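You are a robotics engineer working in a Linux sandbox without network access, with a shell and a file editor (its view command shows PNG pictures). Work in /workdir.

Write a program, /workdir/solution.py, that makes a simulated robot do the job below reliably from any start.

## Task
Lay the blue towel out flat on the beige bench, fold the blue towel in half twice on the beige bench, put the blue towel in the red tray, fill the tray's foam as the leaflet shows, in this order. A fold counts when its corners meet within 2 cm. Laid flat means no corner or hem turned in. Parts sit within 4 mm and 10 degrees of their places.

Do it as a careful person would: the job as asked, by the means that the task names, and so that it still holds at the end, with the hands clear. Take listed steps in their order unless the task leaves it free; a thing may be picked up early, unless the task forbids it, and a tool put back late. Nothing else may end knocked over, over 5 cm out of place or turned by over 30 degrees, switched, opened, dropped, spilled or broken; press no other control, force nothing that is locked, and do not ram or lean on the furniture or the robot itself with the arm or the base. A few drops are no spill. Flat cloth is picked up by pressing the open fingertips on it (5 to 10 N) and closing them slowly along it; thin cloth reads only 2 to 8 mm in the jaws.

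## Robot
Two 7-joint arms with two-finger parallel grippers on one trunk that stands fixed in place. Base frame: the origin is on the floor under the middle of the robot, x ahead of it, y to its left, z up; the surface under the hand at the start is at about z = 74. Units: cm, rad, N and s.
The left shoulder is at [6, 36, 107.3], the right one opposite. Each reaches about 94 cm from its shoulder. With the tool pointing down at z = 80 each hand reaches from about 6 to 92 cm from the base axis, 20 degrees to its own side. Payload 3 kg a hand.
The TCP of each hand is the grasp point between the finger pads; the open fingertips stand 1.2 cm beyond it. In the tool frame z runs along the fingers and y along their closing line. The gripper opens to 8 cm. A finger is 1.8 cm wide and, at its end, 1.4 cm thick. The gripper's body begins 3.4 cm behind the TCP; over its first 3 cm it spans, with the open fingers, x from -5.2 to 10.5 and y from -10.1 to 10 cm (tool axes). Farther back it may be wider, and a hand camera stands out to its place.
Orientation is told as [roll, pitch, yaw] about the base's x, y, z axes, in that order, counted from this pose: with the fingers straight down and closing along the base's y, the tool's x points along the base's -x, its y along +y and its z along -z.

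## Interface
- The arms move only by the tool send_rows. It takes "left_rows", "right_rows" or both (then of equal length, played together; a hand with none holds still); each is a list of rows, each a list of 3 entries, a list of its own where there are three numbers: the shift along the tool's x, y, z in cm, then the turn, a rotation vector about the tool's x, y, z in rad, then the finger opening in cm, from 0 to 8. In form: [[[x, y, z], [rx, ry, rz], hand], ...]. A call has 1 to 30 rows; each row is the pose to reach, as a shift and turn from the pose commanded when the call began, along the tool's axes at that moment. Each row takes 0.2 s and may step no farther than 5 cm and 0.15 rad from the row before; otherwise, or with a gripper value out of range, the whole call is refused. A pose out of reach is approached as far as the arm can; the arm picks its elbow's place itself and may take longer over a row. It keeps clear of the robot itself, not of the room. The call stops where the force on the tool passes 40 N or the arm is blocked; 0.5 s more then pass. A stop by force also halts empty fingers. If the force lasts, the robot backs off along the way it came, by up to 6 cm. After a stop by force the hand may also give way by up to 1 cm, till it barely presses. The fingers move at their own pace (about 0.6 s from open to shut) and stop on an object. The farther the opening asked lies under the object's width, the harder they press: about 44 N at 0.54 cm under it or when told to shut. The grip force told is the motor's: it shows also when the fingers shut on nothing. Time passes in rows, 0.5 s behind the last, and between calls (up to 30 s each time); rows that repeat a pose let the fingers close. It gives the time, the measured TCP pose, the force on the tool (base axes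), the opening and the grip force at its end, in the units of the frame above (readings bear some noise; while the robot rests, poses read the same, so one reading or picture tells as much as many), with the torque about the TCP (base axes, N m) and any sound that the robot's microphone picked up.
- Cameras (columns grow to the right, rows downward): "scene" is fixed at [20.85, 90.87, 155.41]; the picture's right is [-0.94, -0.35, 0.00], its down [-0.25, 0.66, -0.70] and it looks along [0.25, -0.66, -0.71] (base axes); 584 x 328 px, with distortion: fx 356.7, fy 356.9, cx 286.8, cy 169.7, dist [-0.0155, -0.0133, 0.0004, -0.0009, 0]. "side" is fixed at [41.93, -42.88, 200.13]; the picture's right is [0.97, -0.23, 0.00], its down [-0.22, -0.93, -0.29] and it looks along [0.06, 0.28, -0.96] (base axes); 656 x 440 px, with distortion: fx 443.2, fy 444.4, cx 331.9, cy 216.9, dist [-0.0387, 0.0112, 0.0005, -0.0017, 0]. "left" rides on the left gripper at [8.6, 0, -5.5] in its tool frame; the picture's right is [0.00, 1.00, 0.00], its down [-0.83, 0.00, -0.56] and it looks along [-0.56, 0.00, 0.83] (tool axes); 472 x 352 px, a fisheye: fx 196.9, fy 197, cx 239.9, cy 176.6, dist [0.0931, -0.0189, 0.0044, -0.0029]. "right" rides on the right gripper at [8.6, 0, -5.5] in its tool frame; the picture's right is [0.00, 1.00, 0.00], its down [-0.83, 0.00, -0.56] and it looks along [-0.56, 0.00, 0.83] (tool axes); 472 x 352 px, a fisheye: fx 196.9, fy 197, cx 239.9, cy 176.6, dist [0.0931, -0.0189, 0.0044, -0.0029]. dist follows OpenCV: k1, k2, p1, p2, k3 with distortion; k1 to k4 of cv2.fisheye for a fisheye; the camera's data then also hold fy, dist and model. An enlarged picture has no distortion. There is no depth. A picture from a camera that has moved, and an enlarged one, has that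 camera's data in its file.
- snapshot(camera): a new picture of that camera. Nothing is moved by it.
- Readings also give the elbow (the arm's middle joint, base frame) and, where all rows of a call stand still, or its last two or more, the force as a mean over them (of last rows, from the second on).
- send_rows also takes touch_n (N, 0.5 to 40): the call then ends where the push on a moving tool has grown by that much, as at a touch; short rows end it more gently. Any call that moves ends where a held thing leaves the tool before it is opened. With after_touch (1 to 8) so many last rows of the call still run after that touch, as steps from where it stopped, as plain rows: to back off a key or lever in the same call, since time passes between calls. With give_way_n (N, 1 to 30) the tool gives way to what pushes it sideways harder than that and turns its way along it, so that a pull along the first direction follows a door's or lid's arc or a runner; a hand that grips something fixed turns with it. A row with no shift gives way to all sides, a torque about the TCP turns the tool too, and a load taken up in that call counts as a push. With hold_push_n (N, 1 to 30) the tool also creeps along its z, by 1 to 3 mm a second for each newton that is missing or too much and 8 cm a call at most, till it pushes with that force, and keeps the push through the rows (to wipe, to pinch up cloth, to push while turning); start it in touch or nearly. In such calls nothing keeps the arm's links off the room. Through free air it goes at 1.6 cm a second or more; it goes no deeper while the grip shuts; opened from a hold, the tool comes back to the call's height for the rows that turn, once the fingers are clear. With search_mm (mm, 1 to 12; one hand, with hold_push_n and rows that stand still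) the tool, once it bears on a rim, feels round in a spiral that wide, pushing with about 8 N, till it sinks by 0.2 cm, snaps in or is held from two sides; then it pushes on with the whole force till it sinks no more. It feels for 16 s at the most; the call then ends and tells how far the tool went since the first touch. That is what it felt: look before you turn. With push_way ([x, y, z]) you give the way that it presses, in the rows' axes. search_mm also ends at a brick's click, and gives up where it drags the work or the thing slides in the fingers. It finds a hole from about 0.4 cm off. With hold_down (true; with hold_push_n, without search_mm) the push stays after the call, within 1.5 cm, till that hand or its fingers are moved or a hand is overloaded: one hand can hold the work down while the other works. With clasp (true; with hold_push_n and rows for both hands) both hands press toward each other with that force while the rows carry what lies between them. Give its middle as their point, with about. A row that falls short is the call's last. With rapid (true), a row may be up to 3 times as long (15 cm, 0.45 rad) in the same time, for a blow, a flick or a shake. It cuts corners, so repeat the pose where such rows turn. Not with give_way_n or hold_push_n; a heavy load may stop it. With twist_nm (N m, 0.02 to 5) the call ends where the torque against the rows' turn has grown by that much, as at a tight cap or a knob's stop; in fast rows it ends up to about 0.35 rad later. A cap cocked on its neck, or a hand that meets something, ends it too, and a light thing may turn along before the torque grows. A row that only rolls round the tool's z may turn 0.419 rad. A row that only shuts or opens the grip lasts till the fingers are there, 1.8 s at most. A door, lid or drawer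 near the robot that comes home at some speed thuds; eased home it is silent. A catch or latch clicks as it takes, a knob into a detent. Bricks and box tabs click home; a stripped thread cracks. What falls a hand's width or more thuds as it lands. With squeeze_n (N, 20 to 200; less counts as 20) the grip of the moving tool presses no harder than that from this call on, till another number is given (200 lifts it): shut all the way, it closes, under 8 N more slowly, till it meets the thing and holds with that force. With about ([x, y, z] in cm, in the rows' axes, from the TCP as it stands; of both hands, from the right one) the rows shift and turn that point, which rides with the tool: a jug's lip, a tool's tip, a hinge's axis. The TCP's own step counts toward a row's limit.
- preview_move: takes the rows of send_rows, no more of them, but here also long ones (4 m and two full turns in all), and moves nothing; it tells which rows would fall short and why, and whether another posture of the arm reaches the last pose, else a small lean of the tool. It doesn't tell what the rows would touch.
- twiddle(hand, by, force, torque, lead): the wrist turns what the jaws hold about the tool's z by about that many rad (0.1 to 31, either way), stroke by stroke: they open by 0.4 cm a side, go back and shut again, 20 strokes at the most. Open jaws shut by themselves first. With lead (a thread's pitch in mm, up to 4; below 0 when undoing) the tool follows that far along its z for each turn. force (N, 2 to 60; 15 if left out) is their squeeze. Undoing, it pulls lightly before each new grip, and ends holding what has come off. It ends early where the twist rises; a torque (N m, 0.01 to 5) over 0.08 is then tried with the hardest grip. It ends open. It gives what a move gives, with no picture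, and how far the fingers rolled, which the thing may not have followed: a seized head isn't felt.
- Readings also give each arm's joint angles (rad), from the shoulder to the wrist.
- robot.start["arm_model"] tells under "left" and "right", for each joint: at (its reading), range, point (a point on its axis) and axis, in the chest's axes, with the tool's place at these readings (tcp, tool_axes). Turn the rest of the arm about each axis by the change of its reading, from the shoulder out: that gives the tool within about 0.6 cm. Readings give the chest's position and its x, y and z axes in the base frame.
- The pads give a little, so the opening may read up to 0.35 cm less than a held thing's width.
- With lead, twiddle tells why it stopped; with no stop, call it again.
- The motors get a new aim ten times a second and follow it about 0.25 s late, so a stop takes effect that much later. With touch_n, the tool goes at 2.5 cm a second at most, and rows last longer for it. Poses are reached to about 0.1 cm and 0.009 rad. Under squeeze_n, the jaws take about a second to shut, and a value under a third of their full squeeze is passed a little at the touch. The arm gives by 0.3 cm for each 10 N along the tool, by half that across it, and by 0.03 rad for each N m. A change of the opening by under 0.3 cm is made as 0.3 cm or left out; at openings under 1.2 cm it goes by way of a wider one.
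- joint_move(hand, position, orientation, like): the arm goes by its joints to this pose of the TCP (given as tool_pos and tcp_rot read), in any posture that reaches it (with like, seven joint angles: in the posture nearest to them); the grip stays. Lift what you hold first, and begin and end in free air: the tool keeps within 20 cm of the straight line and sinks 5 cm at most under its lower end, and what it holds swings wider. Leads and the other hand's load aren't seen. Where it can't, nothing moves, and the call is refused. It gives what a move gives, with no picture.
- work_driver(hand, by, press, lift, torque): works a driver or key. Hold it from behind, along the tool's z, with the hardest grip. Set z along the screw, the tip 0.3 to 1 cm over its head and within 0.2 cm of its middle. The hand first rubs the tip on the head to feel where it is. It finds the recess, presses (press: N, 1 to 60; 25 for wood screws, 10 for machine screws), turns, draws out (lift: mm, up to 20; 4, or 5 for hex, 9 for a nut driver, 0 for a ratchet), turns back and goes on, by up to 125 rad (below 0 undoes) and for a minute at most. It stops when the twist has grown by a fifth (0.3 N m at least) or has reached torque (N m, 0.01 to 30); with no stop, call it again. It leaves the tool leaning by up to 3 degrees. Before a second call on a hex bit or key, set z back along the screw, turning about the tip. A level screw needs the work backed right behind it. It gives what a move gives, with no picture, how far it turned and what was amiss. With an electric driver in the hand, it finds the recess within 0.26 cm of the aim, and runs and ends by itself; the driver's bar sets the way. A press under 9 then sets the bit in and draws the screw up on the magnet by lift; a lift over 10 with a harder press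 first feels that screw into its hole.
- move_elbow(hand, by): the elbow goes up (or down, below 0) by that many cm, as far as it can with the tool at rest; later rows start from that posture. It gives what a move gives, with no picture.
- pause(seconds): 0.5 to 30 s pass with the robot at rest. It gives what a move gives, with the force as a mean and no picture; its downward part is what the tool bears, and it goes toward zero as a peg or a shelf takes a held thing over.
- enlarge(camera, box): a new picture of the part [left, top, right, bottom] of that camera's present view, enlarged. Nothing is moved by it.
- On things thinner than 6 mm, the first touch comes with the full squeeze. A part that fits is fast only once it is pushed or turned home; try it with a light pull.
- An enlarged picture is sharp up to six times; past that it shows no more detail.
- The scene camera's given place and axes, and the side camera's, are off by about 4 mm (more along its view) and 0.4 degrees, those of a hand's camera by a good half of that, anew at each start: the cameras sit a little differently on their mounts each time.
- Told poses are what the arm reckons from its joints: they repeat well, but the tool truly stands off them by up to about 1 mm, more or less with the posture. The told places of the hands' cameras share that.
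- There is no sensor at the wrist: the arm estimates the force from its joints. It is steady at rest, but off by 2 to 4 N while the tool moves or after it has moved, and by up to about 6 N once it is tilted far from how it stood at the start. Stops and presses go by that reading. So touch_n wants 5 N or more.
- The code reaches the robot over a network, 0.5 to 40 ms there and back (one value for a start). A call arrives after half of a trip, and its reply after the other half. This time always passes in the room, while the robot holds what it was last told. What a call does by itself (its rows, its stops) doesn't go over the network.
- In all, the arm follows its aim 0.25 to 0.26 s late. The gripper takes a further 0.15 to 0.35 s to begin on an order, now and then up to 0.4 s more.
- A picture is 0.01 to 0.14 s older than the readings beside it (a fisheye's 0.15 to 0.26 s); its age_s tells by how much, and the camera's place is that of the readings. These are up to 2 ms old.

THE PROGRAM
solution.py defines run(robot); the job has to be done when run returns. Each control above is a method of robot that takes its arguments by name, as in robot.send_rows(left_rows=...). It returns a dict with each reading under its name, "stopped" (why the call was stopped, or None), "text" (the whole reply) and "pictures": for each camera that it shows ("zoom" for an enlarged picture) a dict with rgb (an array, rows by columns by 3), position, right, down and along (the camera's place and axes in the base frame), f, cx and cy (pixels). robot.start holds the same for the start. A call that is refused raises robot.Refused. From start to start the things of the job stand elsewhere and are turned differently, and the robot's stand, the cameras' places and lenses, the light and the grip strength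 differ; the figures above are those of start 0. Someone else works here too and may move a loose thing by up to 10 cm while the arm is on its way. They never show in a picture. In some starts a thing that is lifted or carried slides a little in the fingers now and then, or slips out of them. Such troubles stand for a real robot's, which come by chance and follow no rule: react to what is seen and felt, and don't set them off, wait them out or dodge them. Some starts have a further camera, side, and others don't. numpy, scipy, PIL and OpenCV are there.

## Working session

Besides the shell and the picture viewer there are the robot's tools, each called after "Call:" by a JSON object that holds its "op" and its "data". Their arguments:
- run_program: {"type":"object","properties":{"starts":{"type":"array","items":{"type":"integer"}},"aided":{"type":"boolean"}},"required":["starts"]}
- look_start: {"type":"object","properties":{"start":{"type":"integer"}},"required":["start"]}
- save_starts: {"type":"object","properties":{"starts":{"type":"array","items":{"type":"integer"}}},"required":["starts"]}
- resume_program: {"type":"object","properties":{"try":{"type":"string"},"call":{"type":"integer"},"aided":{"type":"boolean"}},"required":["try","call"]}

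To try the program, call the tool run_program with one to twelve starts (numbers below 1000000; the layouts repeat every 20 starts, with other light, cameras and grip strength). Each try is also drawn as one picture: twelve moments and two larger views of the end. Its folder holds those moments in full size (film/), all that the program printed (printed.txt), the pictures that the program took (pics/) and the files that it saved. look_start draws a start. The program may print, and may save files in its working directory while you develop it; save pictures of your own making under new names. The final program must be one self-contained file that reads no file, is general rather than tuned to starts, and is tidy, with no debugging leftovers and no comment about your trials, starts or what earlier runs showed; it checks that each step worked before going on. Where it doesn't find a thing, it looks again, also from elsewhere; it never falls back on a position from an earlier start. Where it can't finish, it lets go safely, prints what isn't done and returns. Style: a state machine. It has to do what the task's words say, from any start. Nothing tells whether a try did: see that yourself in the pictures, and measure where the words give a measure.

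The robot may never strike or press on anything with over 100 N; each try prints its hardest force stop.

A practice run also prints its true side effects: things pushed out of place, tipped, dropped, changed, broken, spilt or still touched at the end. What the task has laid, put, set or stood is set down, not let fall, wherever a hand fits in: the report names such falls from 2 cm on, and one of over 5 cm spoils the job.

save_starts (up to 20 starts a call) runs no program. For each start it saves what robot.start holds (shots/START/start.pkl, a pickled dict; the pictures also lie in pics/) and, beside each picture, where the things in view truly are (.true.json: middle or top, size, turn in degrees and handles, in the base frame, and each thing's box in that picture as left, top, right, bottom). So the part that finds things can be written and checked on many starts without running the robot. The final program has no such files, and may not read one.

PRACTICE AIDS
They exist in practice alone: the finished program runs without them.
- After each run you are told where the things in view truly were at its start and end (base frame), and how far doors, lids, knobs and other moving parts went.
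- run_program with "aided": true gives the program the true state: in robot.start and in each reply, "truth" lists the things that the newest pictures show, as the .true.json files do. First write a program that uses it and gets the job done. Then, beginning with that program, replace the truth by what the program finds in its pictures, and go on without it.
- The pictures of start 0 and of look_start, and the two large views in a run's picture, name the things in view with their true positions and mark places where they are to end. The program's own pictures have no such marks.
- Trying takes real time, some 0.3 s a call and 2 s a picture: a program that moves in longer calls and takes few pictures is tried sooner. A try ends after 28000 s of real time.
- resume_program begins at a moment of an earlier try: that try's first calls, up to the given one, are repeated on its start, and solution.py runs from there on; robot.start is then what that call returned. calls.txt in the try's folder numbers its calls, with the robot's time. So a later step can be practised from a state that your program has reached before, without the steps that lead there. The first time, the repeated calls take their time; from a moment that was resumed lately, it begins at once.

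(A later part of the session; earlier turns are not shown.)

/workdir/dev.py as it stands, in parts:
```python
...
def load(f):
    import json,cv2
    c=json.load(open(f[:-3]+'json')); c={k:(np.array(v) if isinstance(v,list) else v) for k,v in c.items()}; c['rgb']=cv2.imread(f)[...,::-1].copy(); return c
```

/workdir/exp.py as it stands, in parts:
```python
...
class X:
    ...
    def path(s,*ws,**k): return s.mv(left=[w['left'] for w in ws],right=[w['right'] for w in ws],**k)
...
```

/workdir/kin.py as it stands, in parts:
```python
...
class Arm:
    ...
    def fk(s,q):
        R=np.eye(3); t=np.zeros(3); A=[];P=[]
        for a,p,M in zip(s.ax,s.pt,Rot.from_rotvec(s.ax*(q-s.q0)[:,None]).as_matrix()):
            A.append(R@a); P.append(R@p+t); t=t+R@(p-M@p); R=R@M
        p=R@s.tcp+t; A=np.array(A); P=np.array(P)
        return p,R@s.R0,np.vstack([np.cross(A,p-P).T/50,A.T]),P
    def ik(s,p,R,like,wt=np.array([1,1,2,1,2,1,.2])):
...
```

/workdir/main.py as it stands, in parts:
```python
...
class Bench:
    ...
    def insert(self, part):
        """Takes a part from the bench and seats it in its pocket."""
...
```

View /workdir/tmp/a.png

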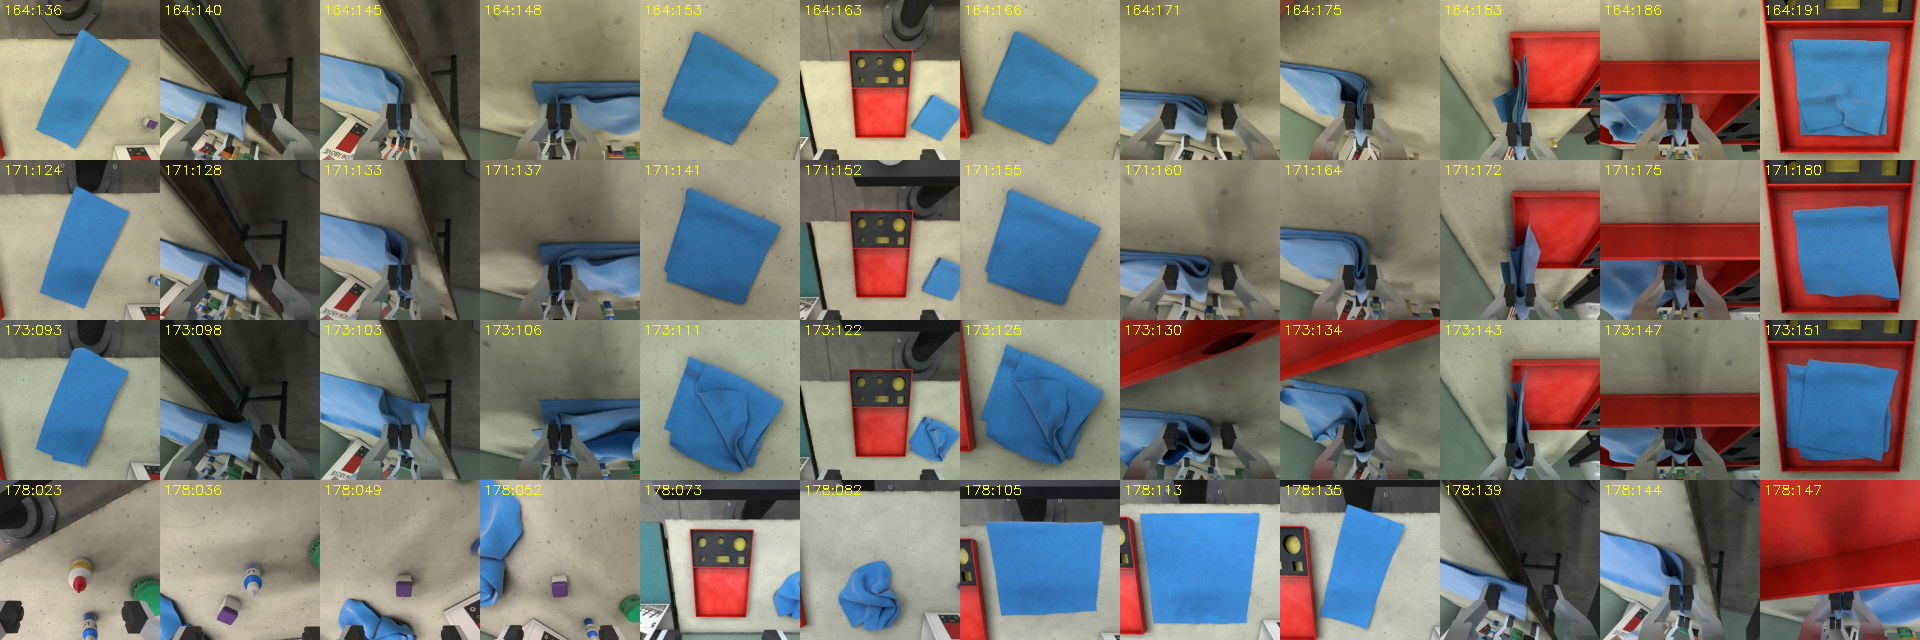

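```bash
cd /workdir; cat runs/059_start173/log.txt | head -12 | cut -c1-250; sed -n '48,56p' runs/059_start173/calls.log | cut -c1-330; echo; sed -n '91,122p' runs/059_start178/calls.log | cut -c1-360
```

```text
[heap] #31 t42/79 (29.2 17.4 0.1) (35.0 11.9 1.6) (29.6 4.5 1.1) (16.8 24.1 0.1) 0.31 top 5.8 
@31 t42
  hem 3.6 [array([17. , 10.2,  1.1, -1.8,  0. , -0. ]), array([28.7, -6.1,  1.1,  1.5, -0. ,  0. ])]
  press [(0.27, 4), (0.31, 6)] lifted [0.23, 0.2]
  span 27.0 [1 1 1 3 7]
[laid] #49 t76/220 (25.8 30.9 0.4) (27.5 -2.5 0.1) (-2.1 -4.1 -4.8) (-1.2 28.3 -5.5) 0.86 top 0.5 
   F None [27.91 32.62] fill 0.998 gaps [0.9 0.1 0.2 0.3] c [12.98  1.12] 0.04 @49 t76
  press [(0.21, 5), (0.21, 6)]  !!53 stopped in row 7 (right hand):  limit at 40 N
 drawn [array([0.6, 0.8, 2. ]), array([-0.4,  1.5, -0.1])] -14.5
[flat] #56 t90/255 (30.6 29.8 0.2) (27.0 -3.1 0.1) (-2.9 -2.5 -3.0) (-1.4 30.1 -1.4) 0.93 top 1.3 
   F None [30.35 32.11] fill 1.000 gaps [0.2 0.4 1.5 0.3] c [13.86  1.28] -0.03 @56 t90
  place [6.5 2.8 2.  2.2]
48 send_rows  t76.4 |r6 [54.03,-15.24,108.39] [-0.0,0.3,-0.0] w8.0 F[0.1,-1.9,-0.9] q[-0.9,0.7,1.6,1.9,-0.5,1.6,0.9]
49 enlarge camera=right box=[142,27,336,217]
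50 send_rows  t80.6 |l14 [60.44,-0.22,77.2] [-0.0,0.0,0.0] w0.49 F[0.6,0.4,-0.3] q[-0.2,1.1,0.9,1.7,-1.0,0.9,1.2] |r14 [61.8,-28.18,77.19] [-0.0,0.0,0.0] w0.44 F[-0.4,-0.7,0.3] q[-0.9,1.0,1.0,2.0,-1.2,0.9,0.9]
51 send_rows  t81.3 |l1 [60.33,-0.28,76.13] [-0.0,0.0,0.0] w0.49 F[-0.1,-0.2,0.8] q[-0.2,1.1,0.9,1.7,-1.1,0.9,1.2] |r1 [61.78,-28.15,76.13] [-0.0,0.0,0.0] w0.44 F[0.2,-0.3,1.4] q[-0.9,1.0,1.0,2.0,-1.2,0.9,0.9]
52 send_rows  t82.8 |l5 [60.45,-0.25,75.41] [-0.0,0.0,0.0] w0.49 F[2.8,-0.1,4.7] q[-0.2,1.1,0.9,1.7,-1.1,0.9,1.2] |r5 [61.83,-28.2,75.41] [-0.0,-0.0,0.0] w0.44 F[0.5,-0.5,5.5] q[-0.9,1.1,1.0,2.0,-1.3,0.9,0.9]
53 send_rows  t84.7 |l13 [64.79,-1.04,75.45] [-0.0,0.0,0.0] w0.49 F[0.6,0.8,2.0] q[-0.1,1.2,0.9,1.5,-1.0,1.0,1.1] |r13 [65.59,-29.0,75.26] [-0.0,0.0,0.0] w0.44 F[-0.4,1.5,-0.1] q[-0.8,1.1,1.0,1.9,-1.2,0.9,0.8] !! stopped in row 7 (right hand): the force on the tool passed its limit at 40 N (the readings are from after the stop);
54 send_rows  t88.4 |l12 [46.09,22.75,108.04] [-0.0,0.0,-0.9] w7.96 F[0.3,-1.1,1.0] q[-1.5,1.0,2.1,2.4,-0.8,1.4,0.1] |r12 [55.43,-29.45,93.97] [-0.0,0.0,0.0] w0.44 F[-0.9,0.0,-0.2] q[-1.3,0.8,1.5,2.3,-0.9,1.1,0.8]
55 send_rows  t90.1 |r6 [59.09,-15.38,108.41] [0.0,0.3,-0.0] w8.0 F[-0.7,-0.8,-0.4] q[-0.8,0.8,1.5,1.7,-0.5,1.6,0.8]
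56 enlarge camera=right box=[142,28,335,217]

91 enlarge camera=right box=[143,28,338,218]
92 send_rows  t175.1 |l16 [44.24,19.86,77.16] [-0.0,-0.0,-1.57] w4.39 F[1.0,0.9,0.1] q[-1.2,1.4,1.3,2.5,-1.7,1.3,-0.2] |r16 [44.34,-10.49,77.03] [0.0,0.0,1.57] w4.36 F[-0.6,0.0,0.0] q[-0.7,1.0,1.1,2.4,-1.4,0.9,-0.1]
93 send_rows  t175.8 |l1 [44.25,19.87,76.1] [-0.0,-0.0,-1.57] w4.39 F[0.7,0.0,0.9] q[-1.2,1.4,1.3,2.5,-1.7,1.2,-0.2] |r1 [44.35,-10.47,75.91] [0.0,0.0,1.57] w4.36 F[-0.5,0.2,-0.1] q[-0.7,1.0,1.1,2.4,-1.4,0.8,-0.1]
94 send_rows  t177.4 |l5 [44.28,19.88,75.41] [-0.0,-0.0,-1.57] w4.41 F[0.0,1.5,9.4] q[-1.1,1.4,1.2,2.5,-1.7,1.2,-0.2] |r5 [44.36,-10.44,75.41] [0.0,0.0,1.57] w4.36 F[-1.7,-0.3,8.0] q[-0.7,1.0,1.1,2.3,-1.4,0.8,-0.1]
95 send_rows squeeze_n=200 t185.7 |l7 [44.23,19.79,75.4] [0.0,-0.0,-1.57] w0.23 F[2.4,-1.1,7.2] q[-1.2,1.4,1.2,2.5,-1.7,1.2,-0.2] |r7 [44.43,-10.43,75.4] [0.0,0.0,1.58] w0.29 F[-0.8,-0.5,8.0] q[-0.6,1.0,1.1,2.3,-1.4,0.8,-0.1]
96 send_rows  t187.1 |l4 [44.2,19.94,78.53] [0.0,-0.0,-1.57] w0.23 F[1.1,-1.9,-0.3] q[-1.2,1.4,1.3,2.5,-1.7,1.3,-0.2] |r4 [44.37,-10.45,78.43] [0.01,0.0,1.58] w0.29 F[0.0,-0.5,0.2] q[-0.7,1.0,1.1,2.4,-1.4,0.9,-0.1]
97 send_rows  t189.0 |l7 [44.28,19.27,93.06] [0.0,-0.0,-1.57] w0.23 F[-0.3,0.9,1.8] q[-1.3,1.3,1.7,2.5,-1.3,1.5,-0.3] |r7 [44.4,-9.82,92.95] [0.0,0.0,1.57] w0.29 F[0.0,-0.9,-1.0] q[-1.0,0.8,1.6,2.4,-1.0,1.1,-0.3]
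98 send_rows  t189.9 |l2 [44.31,19.5,93.05] [0.0,-0.0,-1.57] w0.23 F[1.2,0.7,1.3] q[-1.3,1.3,1.7,2.5,-1.3,1.5,-0.3] |r2 [44.37,-10.05,92.93] [0.0,0.0,1.57] w0.29 F[-0.8,-0.8,-0.8] q[-1.0,0.8,1.6,2.4,-1.0,1.1,-0.3]
99 send_rows  t190.9 |l2 [44.28,19.79,93.04] [0.0,-0.0,-1.57] w0.23 F[-0.5,-0.7,-0.2] q[-1.3,1.3,1.7,2.5,-1.3,1.5,-0.3] |r2 [44.39,-10.27,92.91] [0.0,0.0,1.57] w0.29 F[-0.4,-0.4,-0.6] q[-1.0,0.8,1.6,2.4,-1.0,1.1,-0.3]
100 send_rows  t191.8 |l2 [44.31,20.09,93.03] [0.0,-0.0,-1.57] w0.23 F[0.0,-0.9,-0.6] q[-1.3,1.3,1.7,2.5,-1.3,1.5,-0.3] |r2 [44.45,-10.63,92.91] [0.0,0.0,1.57] w0.29 F[-0.3,-0.4,-0.7] q[-1.0,0.8,1.6,2.4,-1.0,1.1,-0.3]
101 send_rows  t192.8 |l2 [44.28,20.37,93.04] [0.0,-0.0,-1.57] w0.23 F[1.5,-4.3,-0.8] q[-1.3,1.3,1.7,2.5,-1.3,1.5,-0.3] |r2 [44.41,-10.86,93.0] [0.0,0.0,1.57] w0.29 F[-0.8,2.0,-0.9] q[-1.0,0.9,1.6,2.4,-1.0,1.1,-0.3]
102 preview_move  !! every row is in reach
103 send_rows  t198.7 |l27 [53.11,-14.56,93.04] [0.0,0.0,2.84] w0.23 F[1.0,1.2,0.8] q[-0.1,1.4,1.6,1.5,-1.4,1.6,-2.0] |r27 [24.26,-5.59,92.98] [-0.01,0.0,-0.3] w0.29 F[-0.1,-1.8,-0.4] q[-1.3,0.5,2.2,2.8,-0.6,0.8,1.8]
104 send_rows  t202.2 |l14 [58.25,1.76,76.64] [0.01,0.0,2.84] w0.23 F[0.5,-1.5,0.7] q[-0.5,1.4,1.3,1.8,-1.5,1.2,-2.2] |r14 [29.18,10.76,76.4] [-0.01,0.0,-0.3] w0.29 F[0.1,-1.1,0.7] q[-1.3,-0.7,2.5,2.2,0.8,0.5,0.8]
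105 send_rows  t203.5 |l4 [58.31,1.86,75.78] [0.01,-0.0,2.84] w0.23 F[2.2,-1.2,2.5] q[-0.5,1.4,1.2,1.8,-1.5,1.2,-2.2] |r4 [29.12,10.87,75.56] [-0.01,0.0,-0.3] w0.29 F[0.5,-0.2,1.2] q[-1.3,-0.7,2.5,2.2,0.9,0.5,0.8]
106 send_rows  t205.2 |l6 [58.87,3.68,75.66] [0.01,-0.0,2.84] w3.96 F[0.9,-0.6,1.1] q[-0.5,1.4,1.2,1.8,-1.5,1.2,-2.2] |r6 [29.72,12.71,75.57] [-0.01,0.0,-0.3] w4.0 F[-0.3,-1.2,0.6] q[-1.3,-0.7,2.5,2.1,0.8,0.6,0.8]
107 send_rows  t211.4 |l27 [45.93,42.86,107.98] [0.0,-0.0,-0.9] w7.96 F[1.1,1.2,0.0] q[-2.0,1.1,2.1,2.4,-0.9,1.5,-0.4] |r27 [43.98,-13.59,94.01] [-0.0,0.0,-0.3] w4.0 F[-0.7,-0.2,-0.4] q[-0.6,-0.2,1.2,2.6,0.3,0.7,0.6]
108 send_rows  t213.2 |r6 [46.63,0.47,108.28] [-0.01,0.3,0.0] w7.99 F[0.3,-0.5,1.2] q[-0.4,0.3,1.2,1.8,-0.1,1.4,0.8]
109 enlarge camera=right box=[145,28,338,217]
110 send_rows  t217.7 |l14 [28.22,11.58,78.64] [0.05,-0.26,-1.88] w3.58 F[0.6,0.5,-0.5] q[-1.0,1.0,1.2,2.8,-1.8,0.6,-0.1] |r14 [24.09,-1.67,77.79] [-0.33,-0.24,1.31] w4.28 F[-0.5,-1.2,-2.2] q[-1.1,-0.5,2.4,2.8,0.1,-0.3,0.0]
111 send_rows  t218.4 |l1 [28.25,11.6,76.3] [0.05,-0.26,-1.88] w3.58 F[-0.3,-0.3,1.0] q[-0.9,1.0,1.1,2.8,-1.9,0.6,-0.0] |r1 [24.1,-1.57,75.54] [-0.34,-0.24,1.31] w4.28 F[-0.1,-1.2,-1.9] q[-1.2,-0.6,2.5,2.8,0.1,-0.4,0.1]
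112 send_rows  t220.0 |l5 [28.28,11.62,75.56] [0.05,-0.26,-1.88] w3.58 F[0.0,2.5,6.6] q[-0.9,1.1,1.0,2.7,-1.9,0.6,-0.0] |r5 [24.09,-1.61,74.84] [-0.34,-0.24,1.31] w4.32 F[-0.5,-2.1,5.8] q[-1.2,-0.6,2.6,2.8,0.2,-0.4,0.0]
113 enlarge camera=right box=[110,100,370,270]
114 send_rows squeeze_n=200 t221.7 |l9 [29.01,11.39,75.73] [0.09,-0.25,-1.89] w0.85 F[-1.8,-2.1,2.4] q[-0.9,1.1,1.0,2.7,-1.9,0.6,-0.0] |r9 [25.22,-1.92,75.53] [-0.34,-0.24,1.31] w0.38 F[-0.8,-1.3,3.6] q[-1.2,-0.6,2.5,2.8,0.1,-0.4,0.0] !! stopped in row 6 (right hand): the force on the tool passed its limit at 40 N (the readings are from after the stop); the 
115 send_rows  t222.4 |l1 [29.04,11.33,75.98] [0.09,-0.25,-1.89] w0.47 F[0.5,-1.9,11.3] q[-0.9,1.1,1.1,2.7,-1.9,0.6,-0.0] |r1 [25.19,-1.92,75.5] [-0.34,-0.24,1.31] w0.4 F[-0.3,-1.3,5.1] q[-1.2,-0.6,2.5,2.8,0.1,-0.4,0.0]
116 send_rows  t223.7 |l4 [30.41,10.94,78.31] [0.09,-0.25,-1.88] w0.2 F[1.0,-1.6,-0.3] q[-0.9,1.0,1.1,2.7,-1.8,0.6,-0.1] |r4 [26.5,-2.37,78.23] [-0.34,-0.24,1.31] w0.25 F[-1.4,-0.4,-1.5] q[-1.2,-0.5,2.4,2.8,0.1,-0.3,-0.0]
117 enlarge camera=right box=[110,100,370,270]
118 send_rows  t231.1 |l27 [57.82,2.41,77.16] [-0.0,-0.25,-1.87] w0.2 F[0.1,-3.1,1.0] q[-0.5,1.3,1.1,1.9,-1.2,0.9,-0.7] |r27 [52.89,-10.59,77.15] [-0.01,-0.26,1.27] w0.25 F[0.9,0.3,-0.8] q[-2.6,-0.8,2.9,1.8,-2.4,-0.6,1.6]
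119 send_rows  t232.4 |l4 [57.87,2.36,76.47] [0.0,-0.25,-1.87] w0.22 F[-1.8,-1.3,7.4] q[-0.5,1.3,1.1,1.9,-1.2,0.9,-0.7] |r4 [52.88,-10.48,76.08] [-0.0,-0.25,1.27] w0.25 F[-0.1,0.4,0.6] q[-2.6,-0.8,2.9,1.8,-2.3,-0.6,1.6]
120 enlarge camera=right box=[110,100,370,270]
121 send_rows  t234.1 |l6 [58.97,2.08,76.07] [0.0,-0.25,-1.87] w2.39 F[0.7,0.5,-0.6] q[-0.5,1.3,1.1,1.8,-1.2,0.9,-0.8] |r6 [53.58,-10.86,76.0] [-0.01,-0.25,1.27] w2.36 F[0.1,-0.7,-0.1] q[-2.6,-0.8,2.9,1.7,-2.3,-0.6,1.6] !! right hand out of reach,approached as far as the arm can: row 3 (row 3: joint 3,6 at its end (1 is at the shoulder); short by 0.6 cm and 
122 send_rows  t235.4 |l14 [58.98,2.05,80.1] [0.0,-0.25,-1.87] w4.0 F[0.9,-1.4,-0.6] q[-0.5,1.2,1.2,1.8,-1.2,0.9,-0.8] |r14 [53.38,-10.93,77.94] [-0.02,-0.26,1.27] w3.94 F[-0.5,-1.4,-1.6] q[-2.6,-0.8,2.8,1.8,-2.3,-0.6,1.6] !! right hand out of reach,approached as far as the arm can: row 1 (row 1: joint 3,6 at its end (1 is at the shoulder); short by 2.0 cm a
```

```bash
cd /workdir; sed -n '/def straddle/,/# ----- stow/p' tmp/4_towel_zigzag.py | head -120; nproc
```

```text
    def straddle(self, hand, tip, outward, depth):
        """Gathers a corner of the folded towel, every layer of it, between two fingers set on the bench beside it."""
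        rig, half = self.rig, depth + 0.9
        grasp = way(tip - outward * depth, PRESS_Z, ABREAST[hand] + wrap(heading(-outward) - ABREAST[hand]), (0, 0), min(2 * half + 2.6, 8))
        rig.move(**{hand: self.approach({hand: grasp})[hand][1:]})
        self.press({hand: grasp}, V['sd'])
        rig.fingers({"squeeze_n": 200}, **{hand: [*np.linspace(grasp[6], 1.4, 8)[1:], 0, 0, 0]})
        rig.fingers(**{hand: 0})
        print(' shut', rig.width[hand], end='') #DEV

    def end_in_view(self, hand, middle, along):
        """The corners of the towel's near end, as a hand's camera sees them about where they are expected."""
        view = self.rig.look(hand, middle + along * 2, (7, 12), BENCH_Z + 0.25, 0.07)
        rims = view.patches(is_towel(*view.tint(self.bench.paper[hand])) & ((view.xy - middle) @ along < 6), 8)
        need(rims, "the towel's end is not in sight")
        return near_corners(rims[0], along)

    def take_end(self, rim, depth, thickness):
        """Takes the near end of the folded towel by its corners, one hand after the other."""
        rig, box = self.rig, Rectangle(rim)
        corners, level = near_corners(rim, box.u), pair(box.centre, 92, 0, SPLAY, turn=heading(box.u))
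        rig.move(left=way(corners["left"] + box.v * 4, 96, -np.pi / 4, (0, 0)),
                 right=in_reach("right", filled(way(corners["right"] + box.u * 6 - box.v * 9), level["right"]), 27))
        self.straddle("left", corners["left"], unit(box.v - box.u), depth)
        rig.move(left=[way(z=PRESS_Z + 0.8), way(rig.aim["left"][:2] + box.v * 0.5, PRESS_Z + 1.0, level["left"][3], level["left"][4:6] * 1.2)])
        print(' up', rig.width['left']) #DEV
        need(rig.width["left"] > 0.12, "the left hand missed the towel")
        corner = self.end_in_view("right", (corners["left"] + corners["right"]) / 2, box.u)["right"]
        rig.robot.tw('left'); print('   right corner moved', corner - corners["right"]) #DEV
        self.scoop("right", corner + box.v * 1.6, box.u, V['bite'], thickness, SPLAY)
        rig.move(step=1.0, **{h: way(rig.aim[h][:2] + box.u, BENCH_Z + 4.5) for h in HANDS})
        print(' scooped', [rig.width[h] for h in HANDS]) #DEV
        need(min(rig.width.values()) > 0.12, "a hand missed the towel")
        return (rig.aim["left"][:2] - rig.aim["right"][:2]) @ box.v

    def put_end(self, corners, depth, thickness):
        """Sets the held end down with its corners at given places, and lets go with one hand after the other."""
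        rig, v = self.rig, unit(corners["left"] - corners["right"])
        u, z = -perp(v), PRESS_Z + 0.5 + thickness
        places = {"left": corners["left"] + (u - v) * depth * 0.707 + u * V['lx'] + v * V['ly'], "right": corners["right"] + u * V['rx'] + v * 1.6}
        level = pair(corners["left"], 0, 0, SPLAY, turn=heading(u))
        self.sweep(*({h: filled(way(places[h] + u * ahead, z + up), level[h]) for h in HANDS} for ahead, up in ((5.5, 7), (1.5, 2.5), (0, 0.9))), step=1.5)
        rig.attempt(step=0.3, right=way(z=z + 0.3))
        if V.get('pics'): rig.shoot('left', rig.aim['left'], 6, 75); rig.robot.tw('down') #DEV
        rig.attempt(hold=1, right=[way(places["right"] - u * gap / 2, grip=gap) for gap in np.linspace(0.2, 1, 5) * 3.4])
        rig.move(right=[way(z=z + 4), in_reach("right", filled(way(places["right"] + u * 4 - v * 9, 90), rig.aim["right"]), 27)])
        rig.move(left=way(yaw=heading(u - v), lean=(0, 0)))
        rig.attempt(step=0.3, left=way(z=z))
        if V.get('pics'): rig.shoot('right', rig.aim['left'][:2] + u * 5 - v * 5, 10, 75); rig.robot.tw('turned') #DEV
        rig.attempt(hold=1, left=[way(grip=gap) for gap in np.linspace(0.2, 1, 6) * 7])
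        if V.get('pics'): rig.shoot('left', rig.aim['left'], 6, 75); rig.robot.tw('open') #DEV
        self.centre = (corners["left"] + corners["right"]) / 2 + u * 8.3

    def fold_twice(self, rim):
        """Hangs the doubled towel by one end, trails half of it out on the bench and lays the held half back over that."""
        span = self.take_end(rim, V['dd'], 0.24)
        end = vec(max(self.bench.edge + 5, 34), self.strip_lane())

        def held(x, z, span):
            return pair(end + AHEAD * x, z, span, SPLAY)

        self.sweep(held(6, 92, span - 1), held(5, 108, span - 1), step=3)
        span = self.tauten(lambda s: held(5, 108, s), span + vec(-1, -0.3, 0.4, 1.1, 1.8))
        self.sweep(held(-3, 107.5, span), step=2, hold=4)
        if V.get('pics'): self.rig.robot.enlarge(camera='scene', box=[200, 20, 480, 260]); self.rig.robot.tw('hung') #DEV
        self.sweep(*(held(x, z, span) for x, z in ((-2, 103.8), (2, 101.3), (10.7, 94), (25, 85), (21, 87), (15, 87.5))), step=2, hold=1)
        corners = self.end_in_view("left", end, AHEAD)
        self.rig.robot.tw('half'); print('   end', [c - self.rig.robot.o[:2] for c in corners.values()], end - self.rig.robot.o[:2]) #DEV
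        self.put_end(corners, V['dd'], 0.3)

    # ----- stowing
2
```

```bash
cd /workdir; cat kin.py; python - <<'E'
import pickle
s=pickle.load(open('shots/0/start.pkl','rb'))
import pprint; pprint.pprint(s['arm_model'],width=200,compact=True)
E
for r in 164 171 173; do grep -n -A12 'enlarge camera=right box=\[110,100' runs/059_start$r/calls.log | grep send_rows | sed 's/.*|r/r/' | cut -c1-130 | head -8; echo; done
```

```text
import numpy as np
from scipy.spatial.transform import Rotation as Rot
class Arm:
    def __init__(s,m,chest):
        s.q0=np.array(m['at']); s.ax=np.array(m['axis']); s.ax/=np.linalg.norm(s.ax,axis=1)[:,None]; s.pt=np.array(m['point'])+chest; s.tcp=np.array(m['tcp'])+chest; s.R0=np.array(m['tool_axes']).T; s.rng=np.array(m['range'])
    def fk(s,q):
        R=np.eye(3); t=np.zeros(3); A=[];P=[]
        for a,p,M in zip(s.ax,s.pt,Rot.from_rotvec(s.ax*(q-s.q0)[:,None]).as_matrix()):
            A.append(R@a); P.append(R@p+t); t=t+R@(p-M@p); R=R@M
        p=R@s.tcp+t; A=np.array(A); P=np.array(P)
        return p,R@s.R0,np.vstack([np.cross(A,p-P).T/50,A.T]),P
    def ik(s,p,R,like,wt=np.array([1,1,2,1,2,1,.2])):
        q=np.array(like,float)
        for i in range(80):
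            a,B,J,P=s.fk(q); e=np.r_[(p-a)/50,Rot.from_matrix(R@B.T).as_rotvec()]
            Ji=J.T@np.linalg.inv(J@J.T+1e-4*np.eye(6))
            d=Ji@e+(np.eye(7)-Ji@J)@((like-q)*wt)*(.2 if i<60 else 0)
            q=np.clip(q+d*min(1,.3/np.abs(d).max()),s.rng[:,0]+.1,s.rng[:,1]-.1)
        return q,np.linalg.norm(e)*50
{'left': {'at': [0.18134, 0.20979, 0.0925, 1.91323, -0.02251, 1.0198, 0.28414],
          'axis': [[0.0, 0.0, -1.0], [0.1804, 0.9836, 0.0], [-0.2048, 0.0376, -0.9781], [0.2684, 0.9631, -0.0192], [-0.8179, 0.2384, 0.5237], [0.2798, 0.9601, -0.0001], [0.0001, 0.0, 1.0]],
          'point': [[6.0, 36.0, 0.0], [6.0, 36.0, 0.0], [12.47, 34.81, 30.91], [20.24, 32.62, 29.2], [55.84, 22.43, 16.12], [55.84, 22.43, 16.12], [64.29, 19.97, 5.41]],
          'range': [[-2.86234, 2.86234], [-1.72788, 1.72788], [-2.86234, 2.86234], [0.10472, 3.03687], [-2.86234, 2.86234], [-0.57596, 3.12414], [-3.64774, 2.07694]],
          'slides': [False, False, False, False, False, False, False],
          'tcp': [64.29, 19.97, -4.59],
          'tool_axes': [[-1.0, -0.0005, 0.0001], [-0.0005, 1.0, 0.0], [-0.0001, 0.0, -1.0]]},
 'right': {'at': [0.29514, -0.05271, 0.07837, 2.3534, 0.00576, 0.8409, 0.37018],
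           'axis': [[0.0, 0.0, 1.0], [-0.2909, 0.9568, 0.0], [-0.0504, -0.0153, 0.9986], [-0.3647, 0.9311, -0.0041], [0.6948, 0.2692, -0.667], [-0.3611, 0.9325, 0.0002], [-0.0002, 0.0001, -1.0]],
           'point': [[6.0, -36.0, 0.0], [6.0, -36.0, 0.0], [4.41, -36.48, 31.56], [12.08, -33.48, 31.99], [43.87, -21.11, 12.52], [43.87, -21.11, 12.52], [52.08, -17.93, 1.82]],
           'range': [[-2.86234, 2.86234], [-1.72788, 1.72788], [-2.86234, 2.86234], [0.10472, 3.03687], [-2.86234, 2.86234], [-0.57596, 3.12414], [-3.64774, 2.07694]],
           'slides': [False, False, False, False, False, False, False],
           'tcp': [52.07, -17.93, -8.18],
           'tool_axes': [[-1.0, 0.0008, 0.0002], [0.0008, 1.0, 0.0001], [-0.0002, 0.0001, -1.0]]}}
r9 [45.2,5.97,75.91] [-0.34,-0.25,1.11] w0.38 F[-3.0,0.9,5.7] q[0.3,0.7,0.5,2.1,-1.6,0.5,1.0]
r1 [45.2,5.97,75.91] [-0.34,-0.25,1.11] w0.38 F[-3.0,0.9,5.7] q[0.3,0.7,0.5,2.1,-1.6,0.5,1.0]
r4 [46.54,5.14,78.4] [-0.34,-0.25,1.11] w0.27 F[0.3,2.0,-1.5] q[0.2,0.6,0.5,2.1,-1.5,0.5,0.9]
r27 [70.75,-7.58,77.37] [-0.01,-0.25,1.07] w0.27 F[-0.6,0.6,-0.6] q[-0.3,1.1,0.7,1.6,-0.9,0.6,-0.2]
r4 [70.86,-7.51,76.77] [-0.0,-0.25,1.07] w0.27 F[-1.2,0.4,8.9] q[-0.3,1.1,0.7,1.6,-0.8,0.6,-0.3]
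r6 [71.78,-8.18,76.22] [-0.0,-0.26,1.08] w2.39 F[-0.9,0.2,0.4] q[-0.3,1.1,0.7,1.6,-0.8,0.6,-0.3] !! left hand out of reach,approac
r15 [65.22,-13.11,94.06] [0.0,0.0,1.08] w3.99 F[0.0,0.9,-1.6] q[-0.5,0.6,1.0,1.8,-0.6,1.0,-0.3]
r9 [70.15,-0.94,97.31] [-0.0,0.18,-0.0] w7.98 F[0.3,-0.1,-1.2] q[0.1,0.9,0.7,1.0,-0.4,1.5,0.7]

r9 [31.07,-6.48,76.05] [-0.34,-0.25,1.22] w0.3 F[1.2,2.3,11.2] q[-0.3,0.7,1.0,2.6,-2.1,0.7,1.3]
r1 [31.07,-6.48,76.05] [-0.34,-0.25,1.22] w0.3 F[1.2,2.3,11.2] q[-0.3,0.7,1.0,2.6,-2.1,0.7,1.3]
r4 [32.46,-7.22,78.52] [-0.34,-0.24,1.22] w0.28 F[-0.3,0.0,-1.5] q[-0.4,0.6,1.1,2.7,-2.0,0.6,1.2]
r27 [57.44,-17.34,77.33] [-0.0,-0.25,1.18] w0.28 F[0.1,-0.5,-1.0] q[-0.7,0.9,0.9,2.2,-1.2,0.5,-0.1]
r4 [57.49,-17.26,76.52] [-0.01,-0.26,1.18] w0.28 F[1.5,1.2,7.2] q[-0.7,0.9,0.9,2.2,-1.2,0.5,-0.1]
r6 [59.3,-18.1,76.24] [0.0,-0.25,1.18] w4.05 F[-0.7,0.7,-2.0] q[-0.7,1.0,0.9,2.1,-1.2,0.5,-0.2]
r15 [50.52,-23.24,93.97] [0.0,-0.0,1.18] w4.05 F[1.0,1.1,0.7] q[-1.4,0.6,1.6,2.4,-0.8,0.9,-0.3]
r10 [58.99,-9.21,97.34] [0.0,0.3,0.0] w8.0 F[0.4,0.2,-0.1] q[-0.4,0.7,1.0,1.7,-0.4,1.3,0.7]

r9 [34.5,-7.69,75.79] [-0.33,-0.24,1.18] w0.31 F[-3.9,1.0,-2.1] q[-0.5,0.8,1.0,2.6,-2.1,0.8,1.2]
r1 [34.5,-7.69,75.79] [-0.33,-0.24,1.18] w0.31 F[-3.9,0.8,-2.0] q[-0.5,0.8,1.0,2.6,-2.1,0.8,1.2]
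r4 [36.01,-8.41,78.6] [-0.34,-0.24,1.18] w0.29 F[-1.2,0.7,-3.9] q[-0.6,0.7,1.1,2.6,-2.0,0.7,1.1]
r27 [60.63,-18.92,77.42] [0.0,-0.25,1.14] w0.29 F[-0.3,0.0,-1.4] q[-0.8,1.0,1.0,2.1,-1.2,0.6,-0.1]
r4 [60.74,-19.03,76.62] [0.0,-0.25,1.14] w0.31 F[-1.0,-1.4,6.7] q[-0.8,1.0,1.0,2.1,-1.3,0.6,-0.1]
r6 [62.48,-19.78,76.3] [0.01,-0.25,1.14] w4.0 F[-1.5,0.3,0.1] q[-0.8,1.1,1.0,2.0,-1.2,0.6,-0.2]
r15 [54.38,-24.98,94.01] [0.0,0.0,1.13] w4.0 F[0.6,-2.1,-0.8] q[-1.3,0.7,1.5,2.3,-0.9,1.0,-0.3]
r10 [62.93,-10.93,97.42] [0.0,0.3,-0.0] w8.0 F[0.4,-1.4,-0.7] q[-0.4,0.8,1.0,1.6,-0.5,1.4,0.7]
```

```bash
cd /workdir; cat > tmp/t_ik.py <<'E'
import sys; sys.path.insert(0,'/workdir')
import pickle,numpy as np
from kin import Arm
from scipy.spatial.transform import Rotation as Rot
np.set_printoptions(precision=2,suppress=True)
s=pickle.load(open('shots/0/start.pkl','rb'))
A=Arm(s['arm_model']['right'],np.array([0,0,107.3]))
D=np.diag([-1.,1,-1])
for p,e in(((24.09,-1.67,75),(-.33,-.24,1.31)),((24.5,-6,75),(-.33,-.24,1.2)),((24.5,-6,75),(-.25,-.24,1.2))):
  R=Rot.from_euler('xyz',e).as_matrix()@D
  for like in((-.3,.7,1,2.6,-2.1,.7,1.3),(.2,1.2,1,2.6,-2.1,1.2,1.3),(.5,.4,.3,2.6,-2.1,.5,1.3),(-1,.6,1.6,2.6,-2.1,.5,1.3)):
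    q,err=A.ik(np.array(p),R,np.array(like)); print(q,'%.2f'%err,A.fk(q)[3][3],A.fk(q)[3][5])
E
python tmp/t_ik.py; grep -n "ty\b\|strip_place" tmp/t_place.py | head; cat tmp/t_place.py
```

```text
[-0.11  0.76  1.01  2.63 -2.04  0.84  1.37] 0.00 [ 31.59 -31.81 127.16] [23.7  -8.79 96.33]
[-0.27  0.97  1.12  2.66 -2.09  1.03  1.27] 0.00 [ 35.06 -36.39 122.2 ] [23.27 -9.57 96.05]
[ 0.61  0.43  0.38  2.57 -2.    0.42  1.63] 0.00 [ 20.63 -21.98 132.91] [24.41 -6.71 96.92]
[-0.26  0.96  1.11  2.65 -2.09  1.02  1.28] 0.00 [ 34.89 -36.12 122.54] [23.3  -9.52 96.06]
[-0.19  0.69  1.01  2.72 -2.07  0.82  1.48] 0.00 [ 30.46 -33.68 128.82] [ 23.79 -12.22  96.6 ]
[-0.37  0.9   1.11  2.74 -2.11  1.01  1.37] 0.00 [ 33.86 -38.73 124.12] [ 23.32 -13.05  96.33]
[ 0.57  0.38  0.36  2.66 -2.05  0.42  1.76] 0.00 [ 20.27 -23.37 133.82] [ 24.53 -10.    97.14]
[-0.36  0.89  1.11  2.74 -2.11  1.01  1.38] 0.00 [ 33.76 -38.54 124.32] [ 23.34 -13.02  96.34]
[-0.25  0.71  1.01  2.71 -2.08  0.74  1.43] 0.00 [ 30.97 -35.2  128.33] [ 25.26 -13.22  96.29]
[-0.43  0.92  1.11  2.74 -2.12  0.94  1.31] 0.00 [ 34.05 -40.66 123.37] [ 24.69 -14.11  95.98]
[ 0.52  0.39  0.36  2.64 -2.12  0.34  1.77] 0.00 [ 21.23 -23.92 133.55] [ 26.22 -10.52  96.97]
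[-0.42  0.91  1.1   2.74 -2.11  0.93  1.31] 0.00 [ 33.91 -40.36 123.69] [ 24.72 -14.07  96.  ]
8:    tw=Towel(None,b); print(n,b.edge+.6,b.home[1]+11.5,b.berth()[:2]-b.home[:2],b.leaflet[:2]-[b.edge,b.home[1]+11.5],end=''); g,s=tw.strip_place(); print('      ',g,round(s,2))
import sys,pickle; sys.path.insert(0,'/workdir')
from main import *
np.set_printoptions(precision=1,suppress=True)
T=pickle.load(open('/workdir/data/truth.pkl','rb'))
for n in range(20):
    t=T[n]; b=Bench(None); b.edge=t['beige bench_top']['top'][0]-24.4; b.home=vec(*t['red tray']['centre'][:2],74,0); b.tray=b.home-vec(0,7,0,0)
    L=t['leaflet']; yaw=np.radians(L['yaw']+90); c=vec(*L['centre'][:2]); b.leaflet=vec(*(c-towards(yaw)*6.6-perp(towards(yaw))*21),74,yaw)
    tw=Towel(None,b); print(n,b.edge+.6,b.home[1]+11.5,b.berth()[:2]-b.home[:2],b.leaflet[:2]-[b.edge,b.home[1]+11.5],end=''); g,s=tw.strip_place(); print('      ',g,round(s,2))
```

```bash
cd /workdir; grep -H "stopped in row" runs/0[3-5]*/calls.log | grep -v touch_n | sed -E 's/runs\///; s/\/calls.log//; s/send_rows//; s/q\[[^]]*\]//g; s/the force on the tool passed its limit at//; s/\(the readings.*//' | cut -c1-260 | tail -50
```

```text
034_start113:48   t93.7 |l7 [43.05,6.95,75.58] [0.0,-0.0,-1.57] w0.27 F[-2.2,-2.5,2.0]  |r7 [42.97,-24.02,75.46] [-0.0,-0.0,1.57] w0.3 F[0.0,2.2,0.8]  !! stopped in row 7 (right hand):  40 N 
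034_start113:56   t112.2 |l5 [41.49,6.58,75.43] [0.01,0.0,-1.57] w3.99 F[-1.8,0.5,1.6]  |r5 [41.53,-23.71,75.48] [-0.0,0.0,1.58] w3.96 F[0.6,0.5,1.2]  !! stopped in row 5 (right hand):  40 N 
034_start113:82   t163.5 |l5 [42.79,6.31,75.49] [-0.0,0.0,-1.56] w3.99 F[-1.1,1.2,1.6]  |r5 [43.03,-23.6,75.5] [-0.0,0.0,1.58] w4.02 F[0.2,0.8,0.4]  !! stopped in row 5 (right hand):  40 N 
034_start13:28   t60.9 |l5 [42.11,8.31,75.44] [-0.0,-0.0,-1.55] w3.98 F[-0.5,1.4,2.2]  |r5 [42.63,-21.54,75.43] [0.0,0.0,1.59] w3.98 F[-0.1,0.2,5.1]  !! stopped in row 5 (right hand):  40 N 
034_start13:55   t112.7 |l5 [42.95,6.74,75.39] [0.0,-0.0,-1.55] w3.96 F[-0.6,1.1,7.0]  |r5 [43.66,-23.28,75.43] [-0.0,-0.0,1.6] w3.96 F[-0.2,0.7,2.8]  !! stopped in row 5 (left hand):  40 N 
034_start13:74   t140.3 |l7 [42.96,7.03,75.56] [0.0,-0.01,-1.57] w0.24 F[1.3,-1.4,2.9]  |r7 [42.94,-24.04,75.55] [-0.01,-0.01,1.57] w0.26 F[0.1,2.2,2.7]  !! stopped in row 7 (right hand):  40 N 
034_start13:83   t160.3 |l7 [43.41,6.74,75.5] [-0.0,-0.0,-1.57] w3.22 F[-0.8,1.7,4.1]  |r7 [43.71,-23.85,75.61] [0.01,0.0,1.58] w3.31 F[1.2,-0.4,1.8]  !! stopped in row 1 (right hand):  40 N 
034_start33:30   t58.7 |l7 [41.96,7.72,75.47] [-0.0,-0.0,-1.55] w2.5 F[1.1,-2.2,2.3]  |r7 [42.7,-21.92,75.46] [-0.0,-0.0,1.59] w2.52 F[1.1,1.7,0.5]  !! stopped in row 1 (right hand):  40 N 
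034_start53:28   t63.0 |l5 [40.82,6.36,75.45] [-0.0,-0.0,-2.4] w4.0 F[-1.5,-0.6,1.8]  |r5 [39.76,-20.64,75.44] [0.0,0.0,2.32] w4.0 F[0.1,-1.1,4.3]  !! stopped in row 5 (right hand):  40 N 
034_start73:20   t44.7 |l7 [42.93,5.24,75.47] [-0.0,0.0,-1.57] w0.21 F[0.4,-1.0,1.9]  |r7 [42.93,-22.17,75.46] [0.0,0.0,1.57] w0.22 F[-1.1,-1.6,0.5]  !! stopped in row 7 (right hand):  40 N 
034_start73:28   t66.3 |l5 [41.65,7.28,75.43] [0.0,0.0,-2.35] w2.98 F[0.4,0.7,1.6]  |r5 [41.9,-21.11,75.38] [0.0,-0.0,2.37] w2.98 F[-5.4,-2.9,12.5]  !! stopped in row 5 (right hand):  40 N 
034_start93:28   t62.0 |l5 [41.79,7.67,75.49] [-0.0,0.0,-1.59] w4.0 F[-1.9,0.6,-0.1]  |r5 [41.11,-21.94,75.49] [0.0,0.0,1.55] w3.96 F[-0.3,0.4,0.1]  !! stopped in row 5 (right hand):  40 N 
034_start93:29   t62.6 |l7 [41.77,7.69,75.48] [-0.0,0.0,-1.59] w3.19 F[-2.1,1.8,0.5]  |r7 [41.13,-21.92,75.45] [0.0,0.0,1.55] w3.3 F[0.0,0.5,1.8]  !! stopped in row 1 (right hand):  40 N 
036_start13:8   t15.2 |l4 [38.99,6.44,75.23] [0.0,0.0,-1.57] w1.99 F[1.4,0.8,0.5]  |r4 [38.98,-23.44,75.23] [0.0,0.0,1.57] w1.97 F[0.8,1.5,0.8]  !! stopped in row 2 (left hand):  40 N 
036_start13:15   t24.6 |l4 [38.93,6.55,75.24] [0.0,0.0,-1.57] w2.69 F[1.3,0.5,1.8]  |r4 [38.96,-23.47,75.23] [0.0,0.0,1.57] w1.99 F[0.5,0.8,1.1]  !! stopped in row 2 (left hand):  40 N 
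036_start8:8   t20.6 |l4 [29.04,21.52,75.24] [0.0,0.0,-1.57] w1.01 F[1.0,1.1,0.8]  |r4 [29.06,-8.5,75.23] [0.0,0.0,1.57] w1.68 F[0.0,-0.7,0.2]  !! stopped in row 3 (right hand):  40 N 
036_start8:14   t29.6 |l6 [29.05,21.45,75.23] [0.0,0.0,-1.57] w4.0 F[2.0,-1.0,-1.2]  |r6 [29.05,-8.45,75.23] [0.0,0.0,1.57] w4.0 F[1.0,0.0,-1.5]  !! stopped in row 6 (right hand):  40 N 
038_start121:167  hold_push_n=10 search_mm=5 t265.4 |r10 [42.64,-29.59,78.41] [0.01,-0.24,-1.04] w2.18 F[-0.4,0.5,0.9]  !! the right tool went since the first touch: [0.09,-0.35,-1.78] / stopped in row 10 (right hand): it sank and bears again,or is held from t
038_start125:25   t27.3 |l12 [49.17,50.53,87.61] [-0.0,0.0,0.26] w2.08 F[-1.6,-2.2,0.5]  !! heard: thud / stopped in row 12 (left hand): the held thing left the tool; the commanded pose is now the measured one
038_start131:97  hold_push_n=10 search_mm=5 t157.7 |r10 [38.78,-32.26,77.9] [0.01,0.0,-0.5] w4.73 F[-0.5,0.8,-0.7]  !! the right tool went since the first touch: [0.05,-0.15,0.01] / stopped in row 10 (right hand): it sank and bears again,or is held from two si
041_start140:55   t86.9 |l2 [57.4,4.33,108.99] [-0.0,0.0,-1.57] w0.09 F[0.7,0.0,1.9]  |r2 [57.39,-25.76,109.01] [0.0,0.0,-0.0] w0.23 F[0.1,1.4,-1.6]  !! stopped in row 2 (left hand): the held thing left the tool; the commanded pose is now the measured one
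041_start158:20   t23.2 |l22 [37.34,38.57,83.07] [0.0,0.68,1.25] w1.37 F[1.0,-3.1,2.0]  !! stopped in row 5 (left hand): the held thing left the tool; the commanded pose is now the measured one
041_start158:125   t226.8 |l5 [33.25,5.1,75.59] [0.0,-0.15,-0.01] w4.56 F[1.6,-1.7,1.6]  |r5 [48.12,4.92,75.56] [0.0,-0.34,3.14] w4.58 F[-1.8,0.9,0.4]  !! stopped in row 5 (left hand):  40 N 
041_start158:126  squeeze_n=200 t227.3 |l7 [33.22,5.03,75.52] [0.0,-0.15,-0.01] w3.55 F[-0.5,-2.4,2.3]  |r7 [48.11,4.92,75.58] [0.0,-0.34,3.14] w4.22 F[-0.2,1.2,-0.9]  !! stopped in row 1 (left hand):  40 N 
047_start153:16  squeeze_n=200 t153.7 |r4 [57.56,-25.87,75.55] [0.0,0.01,3.13] w2.95 F[0.4,-0.7,3.3]  !! stopped in row 4 (right hand): the held thing left the tool; the commanded pose is now the measured one
047_start153:27  squeeze_n=200 t172.7 |r4 [57.87,-5.89,75.54] [-0.0,0.0,3.13] w4.2 F[2.0,-1.5,3.2]  !! stopped in row 4 (right hand): the held thing left the tool; the commanded pose is now the measured one
048_start153:16  squeeze_n=200 t153.1 |r4 [57.85,-26.78,75.71] [-0.02,-0.33,3.13] w4.06 F[2.6,-0.1,4.3]  !! stopped in row 4 (right hand): the held thing left the tool; the commanded pose is now the measured one
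048_start153:27  squeeze_n=200 t172.8 |r4 [58.17,-4.83,75.53] [-0.0,0.0,3.13] w2.59 F[1.7,1.0,1.5]  !! stopped in row 2 (right hand): the held thing left the tool; the commanded pose is now the measured one
049_start151:45  squeeze_n=200 t79.5 |l7 [47.5,-0.64,75.42] [0.0,0.0,-2.26] w0.3 F[0.7,-1.1,2.1]  |r7 [51.69,-18.97,75.45] [0.01,0.01,1.21] w0.28 F[-0.9,-0.9,0.0]  !! stopped in row 5 (right hand):  40 N 
049_start158:93  squeeze_n=200 t172.8 |l7 [29.12,5.12,75.42] [0.0,-0.0,-3.14] w3.0 F[-0.1,-1.2,2.8]  |r7 [59.62,5.2,75.42] [0.0,-0.0,0.0] w2.72 F[-1.7,0.3,3.0]  !! stopped in row 2 (left hand): the held thing left the tool; the commanded pose is now the measur
050_start153:9  squeeze_n=200 t143.0 |r8 [39.63,-19.18,75.59] [-0.05,-0.24,1.6] w2.16 F[-1.0,-1.3,0.8]  !! stopped in row 3 (right hand):  40 N 
051_start164:42   t54.4 |l17 [60.97,25.55,79.6] [0.0,0.0,-2.0] w0.19 F[1.6,-0.3,0.8]  !! stopped in row 6 (left hand): the held thing left the tool; the commanded pose is now the measured one
051_start171:97  squeeze_n=200 t180.4 |r8 [34.28,-21.92,75.54] [-0.08,-0.24,1.58] w0.18 F[-2.8,1.9,10.4]  !! stopped in row 6 (right hand):  40 N 
051_start173:77  squeeze_n=200 t140.5 |l8 [39.22,-5.05,75.47] [0.06,-0.0,-1.57] w2.24 F[0.4,-0.1,1.3]  !! stopped in row 3 (left hand):  40 N 
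051_start179:59   t82.0 |l16 [63.4,12.9,85.74] [0.0,-0.07,-1.74] w4.0 F[0.6,-2.7,-0.6]  |r16 [61.59,4.66,81.52] [0.0,-0.19,1.21] w4.0 F[0.7,-4.5,-1.3]  !! stopped in row 16 (left hand):  43 N 
052_start153:13   t153.3 |l4 [41.3,-5.83,77.94] [-0.0,-0.27,-1.55] w0.36 F[-0.2,-0.9,-0.1]  |r4 [41.52,-19.16,77.45] [-0.04,-0.25,1.59] w0.0 F[-0.9,-0.4,-0.4]  !! stopped in row 3 (right hand): the held thing left the tool; the commanded pose is now the measur
053_start153:7  squeeze_n=200 t137.1 |l11 [39.39,-5.29,75.36] [0.0,0.0,-0.76] w5.59 F[0.4,-1.5,0.7]  !! stopped in row 1 (left hand):  40 N 
055_start153:6  squeeze_n=200 t135.6 |l10 [39.06,-5.14,75.22] [0.0,0.0,-0.76] w5.89 F[-0.6,-1.7,0.5]  !! stopped in row 1 (left hand):  40 N 
056_start153:6  squeeze_n=200 t135.6 |l10 [39.06,-5.14,75.22] [0.0,0.0,-0.76] w5.89 F[-0.6,-1.7,0.5]  !! stopped in row 1 (left hand):  40 N 
057_start171:71   t124.4 |l5 [49.25,0.44,75.41] [-0.0,-0.0,-1.58] w4.37 F[-0.6,-0.5,1.0]  |r5 [49.26,-29.67,75.41] [-0.0,0.0,1.57] w4.37 F[0.5,-1.7,3.3]  !! stopped in row 5 (right hand):  40 N 
058_start171:69   t116.3 |l5 [49.17,0.36,75.41] [0.0,0.0,-1.58] w4.39 F[-0.1,-0.3,0.3]  |r5 [48.91,-30.14,75.44] [0.0,-0.0,1.56] w4.37 F[-1.3,-0.1,2.0]  !! stopped in row 5 (right hand):  40 N 
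058_start171:70   t117.7 |l3 [49.15,0.38,75.42] [0.0,0.0,-1.58] w4.39 F[-0.3,-0.4,-0.1]  |r3 [49.06,-30.05,75.45] [0.0,0.0,1.57] w4.37 F[0.7,-1.5,1.7]  !! stopped in row 3 (right hand):  40 N 
058_start171:71   t119.2 |l3 [49.19,0.39,75.41] [0.0,0.0,-1.58] w4.39 F[0.0,-0.4,0.0]  |r3 [49.02,-30.06,75.43] [0.0,0.0,1.57] w4.39 F[0.1,-0.9,3.6]  !! stopped in row 3 (right hand):  40 N 
058_start173:78   t144.2 |l1 [34.21,-4.15,75.7] [0.39,-0.25,-1.62] w3.48 F[-0.1,-0.7,-0.2]  |r1 [46.1,-18.22,76.63] [-0.38,-0.24,1.62] w3.54 F[0.6,-2.4,0.8]  !! stopped in row 1 (right hand):  40 N 
058_start178:67  squeeze_n=200 t114.3 |l7 [44.94,10.72,75.39] [0.0,-0.01,-1.37] w1.28 F[3.1,-0.5,1.5]  |r7 [62.88,2.27,75.43] [0.01,-0.0,1.96] w1.19 F[0.1,-1.1,0.8]  !! stopped in row 4 (right hand): the held thing left the tool; the commanded pose is now the 
059_start171:20   t24.7 |l13 [46.92,14.43,79.28] [0.0,0.0,-0.25] w0.0 F[-1.3,-1.2,-0.8]  !! stopped in row 8 (left hand): the held thing left the tool; the commanded pose is now the measured one
059_start171:85  squeeze_n=200 t138.2 |l7 [49.15,0.26,75.42] [0.0,-0.0,-1.58] w3.7 F[-0.7,-1.3,1.1]  |r7 [49.15,-30.23,75.41] [0.0,0.01,1.57] w3.68 F[-0.3,-1.6,2.6]  !! stopped in row 1 (right hand):  40 N 
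059_start171:132  squeeze_n=200 t223.1 |l9 [51.33,-0.34,75.65] [0.1,-0.25,-1.95] w1.7 F[-0.4,-0.3,-0.5]  |r9 [46.15,-13.73,75.73] [-0.11,-0.25,1.21] w1.61 F[-0.9,0.6,4.2]  !! stopped in row 4 (right hand):  40 N 
059_start173:53   t84.7 |l13 [64.79,-1.04,75.45] [-0.0,0.0,0.0] w0.49 F[0.6,0.8,2.0]  |r13 [65.59,-29.0,75.26] [-0.0,0.0,0.0] w0.44 F[-0.4,1.5,-0.1]  !! stopped in row 7 (right hand):  40 N 
059_start178:114  squeeze_n=200 t221.7 |l9 [29.01,11.39,75.73] [0.09,-0.25,-1.89] w0.85 F[-1.8,-2.1,2.4]  |r9 [25.22,-1.92,75.53] [-0.34,-0.24,1.31] w0.38 F[-0.8,-1.3,3.6]  !! stopped in row 6 (right hand):  40 N 
```

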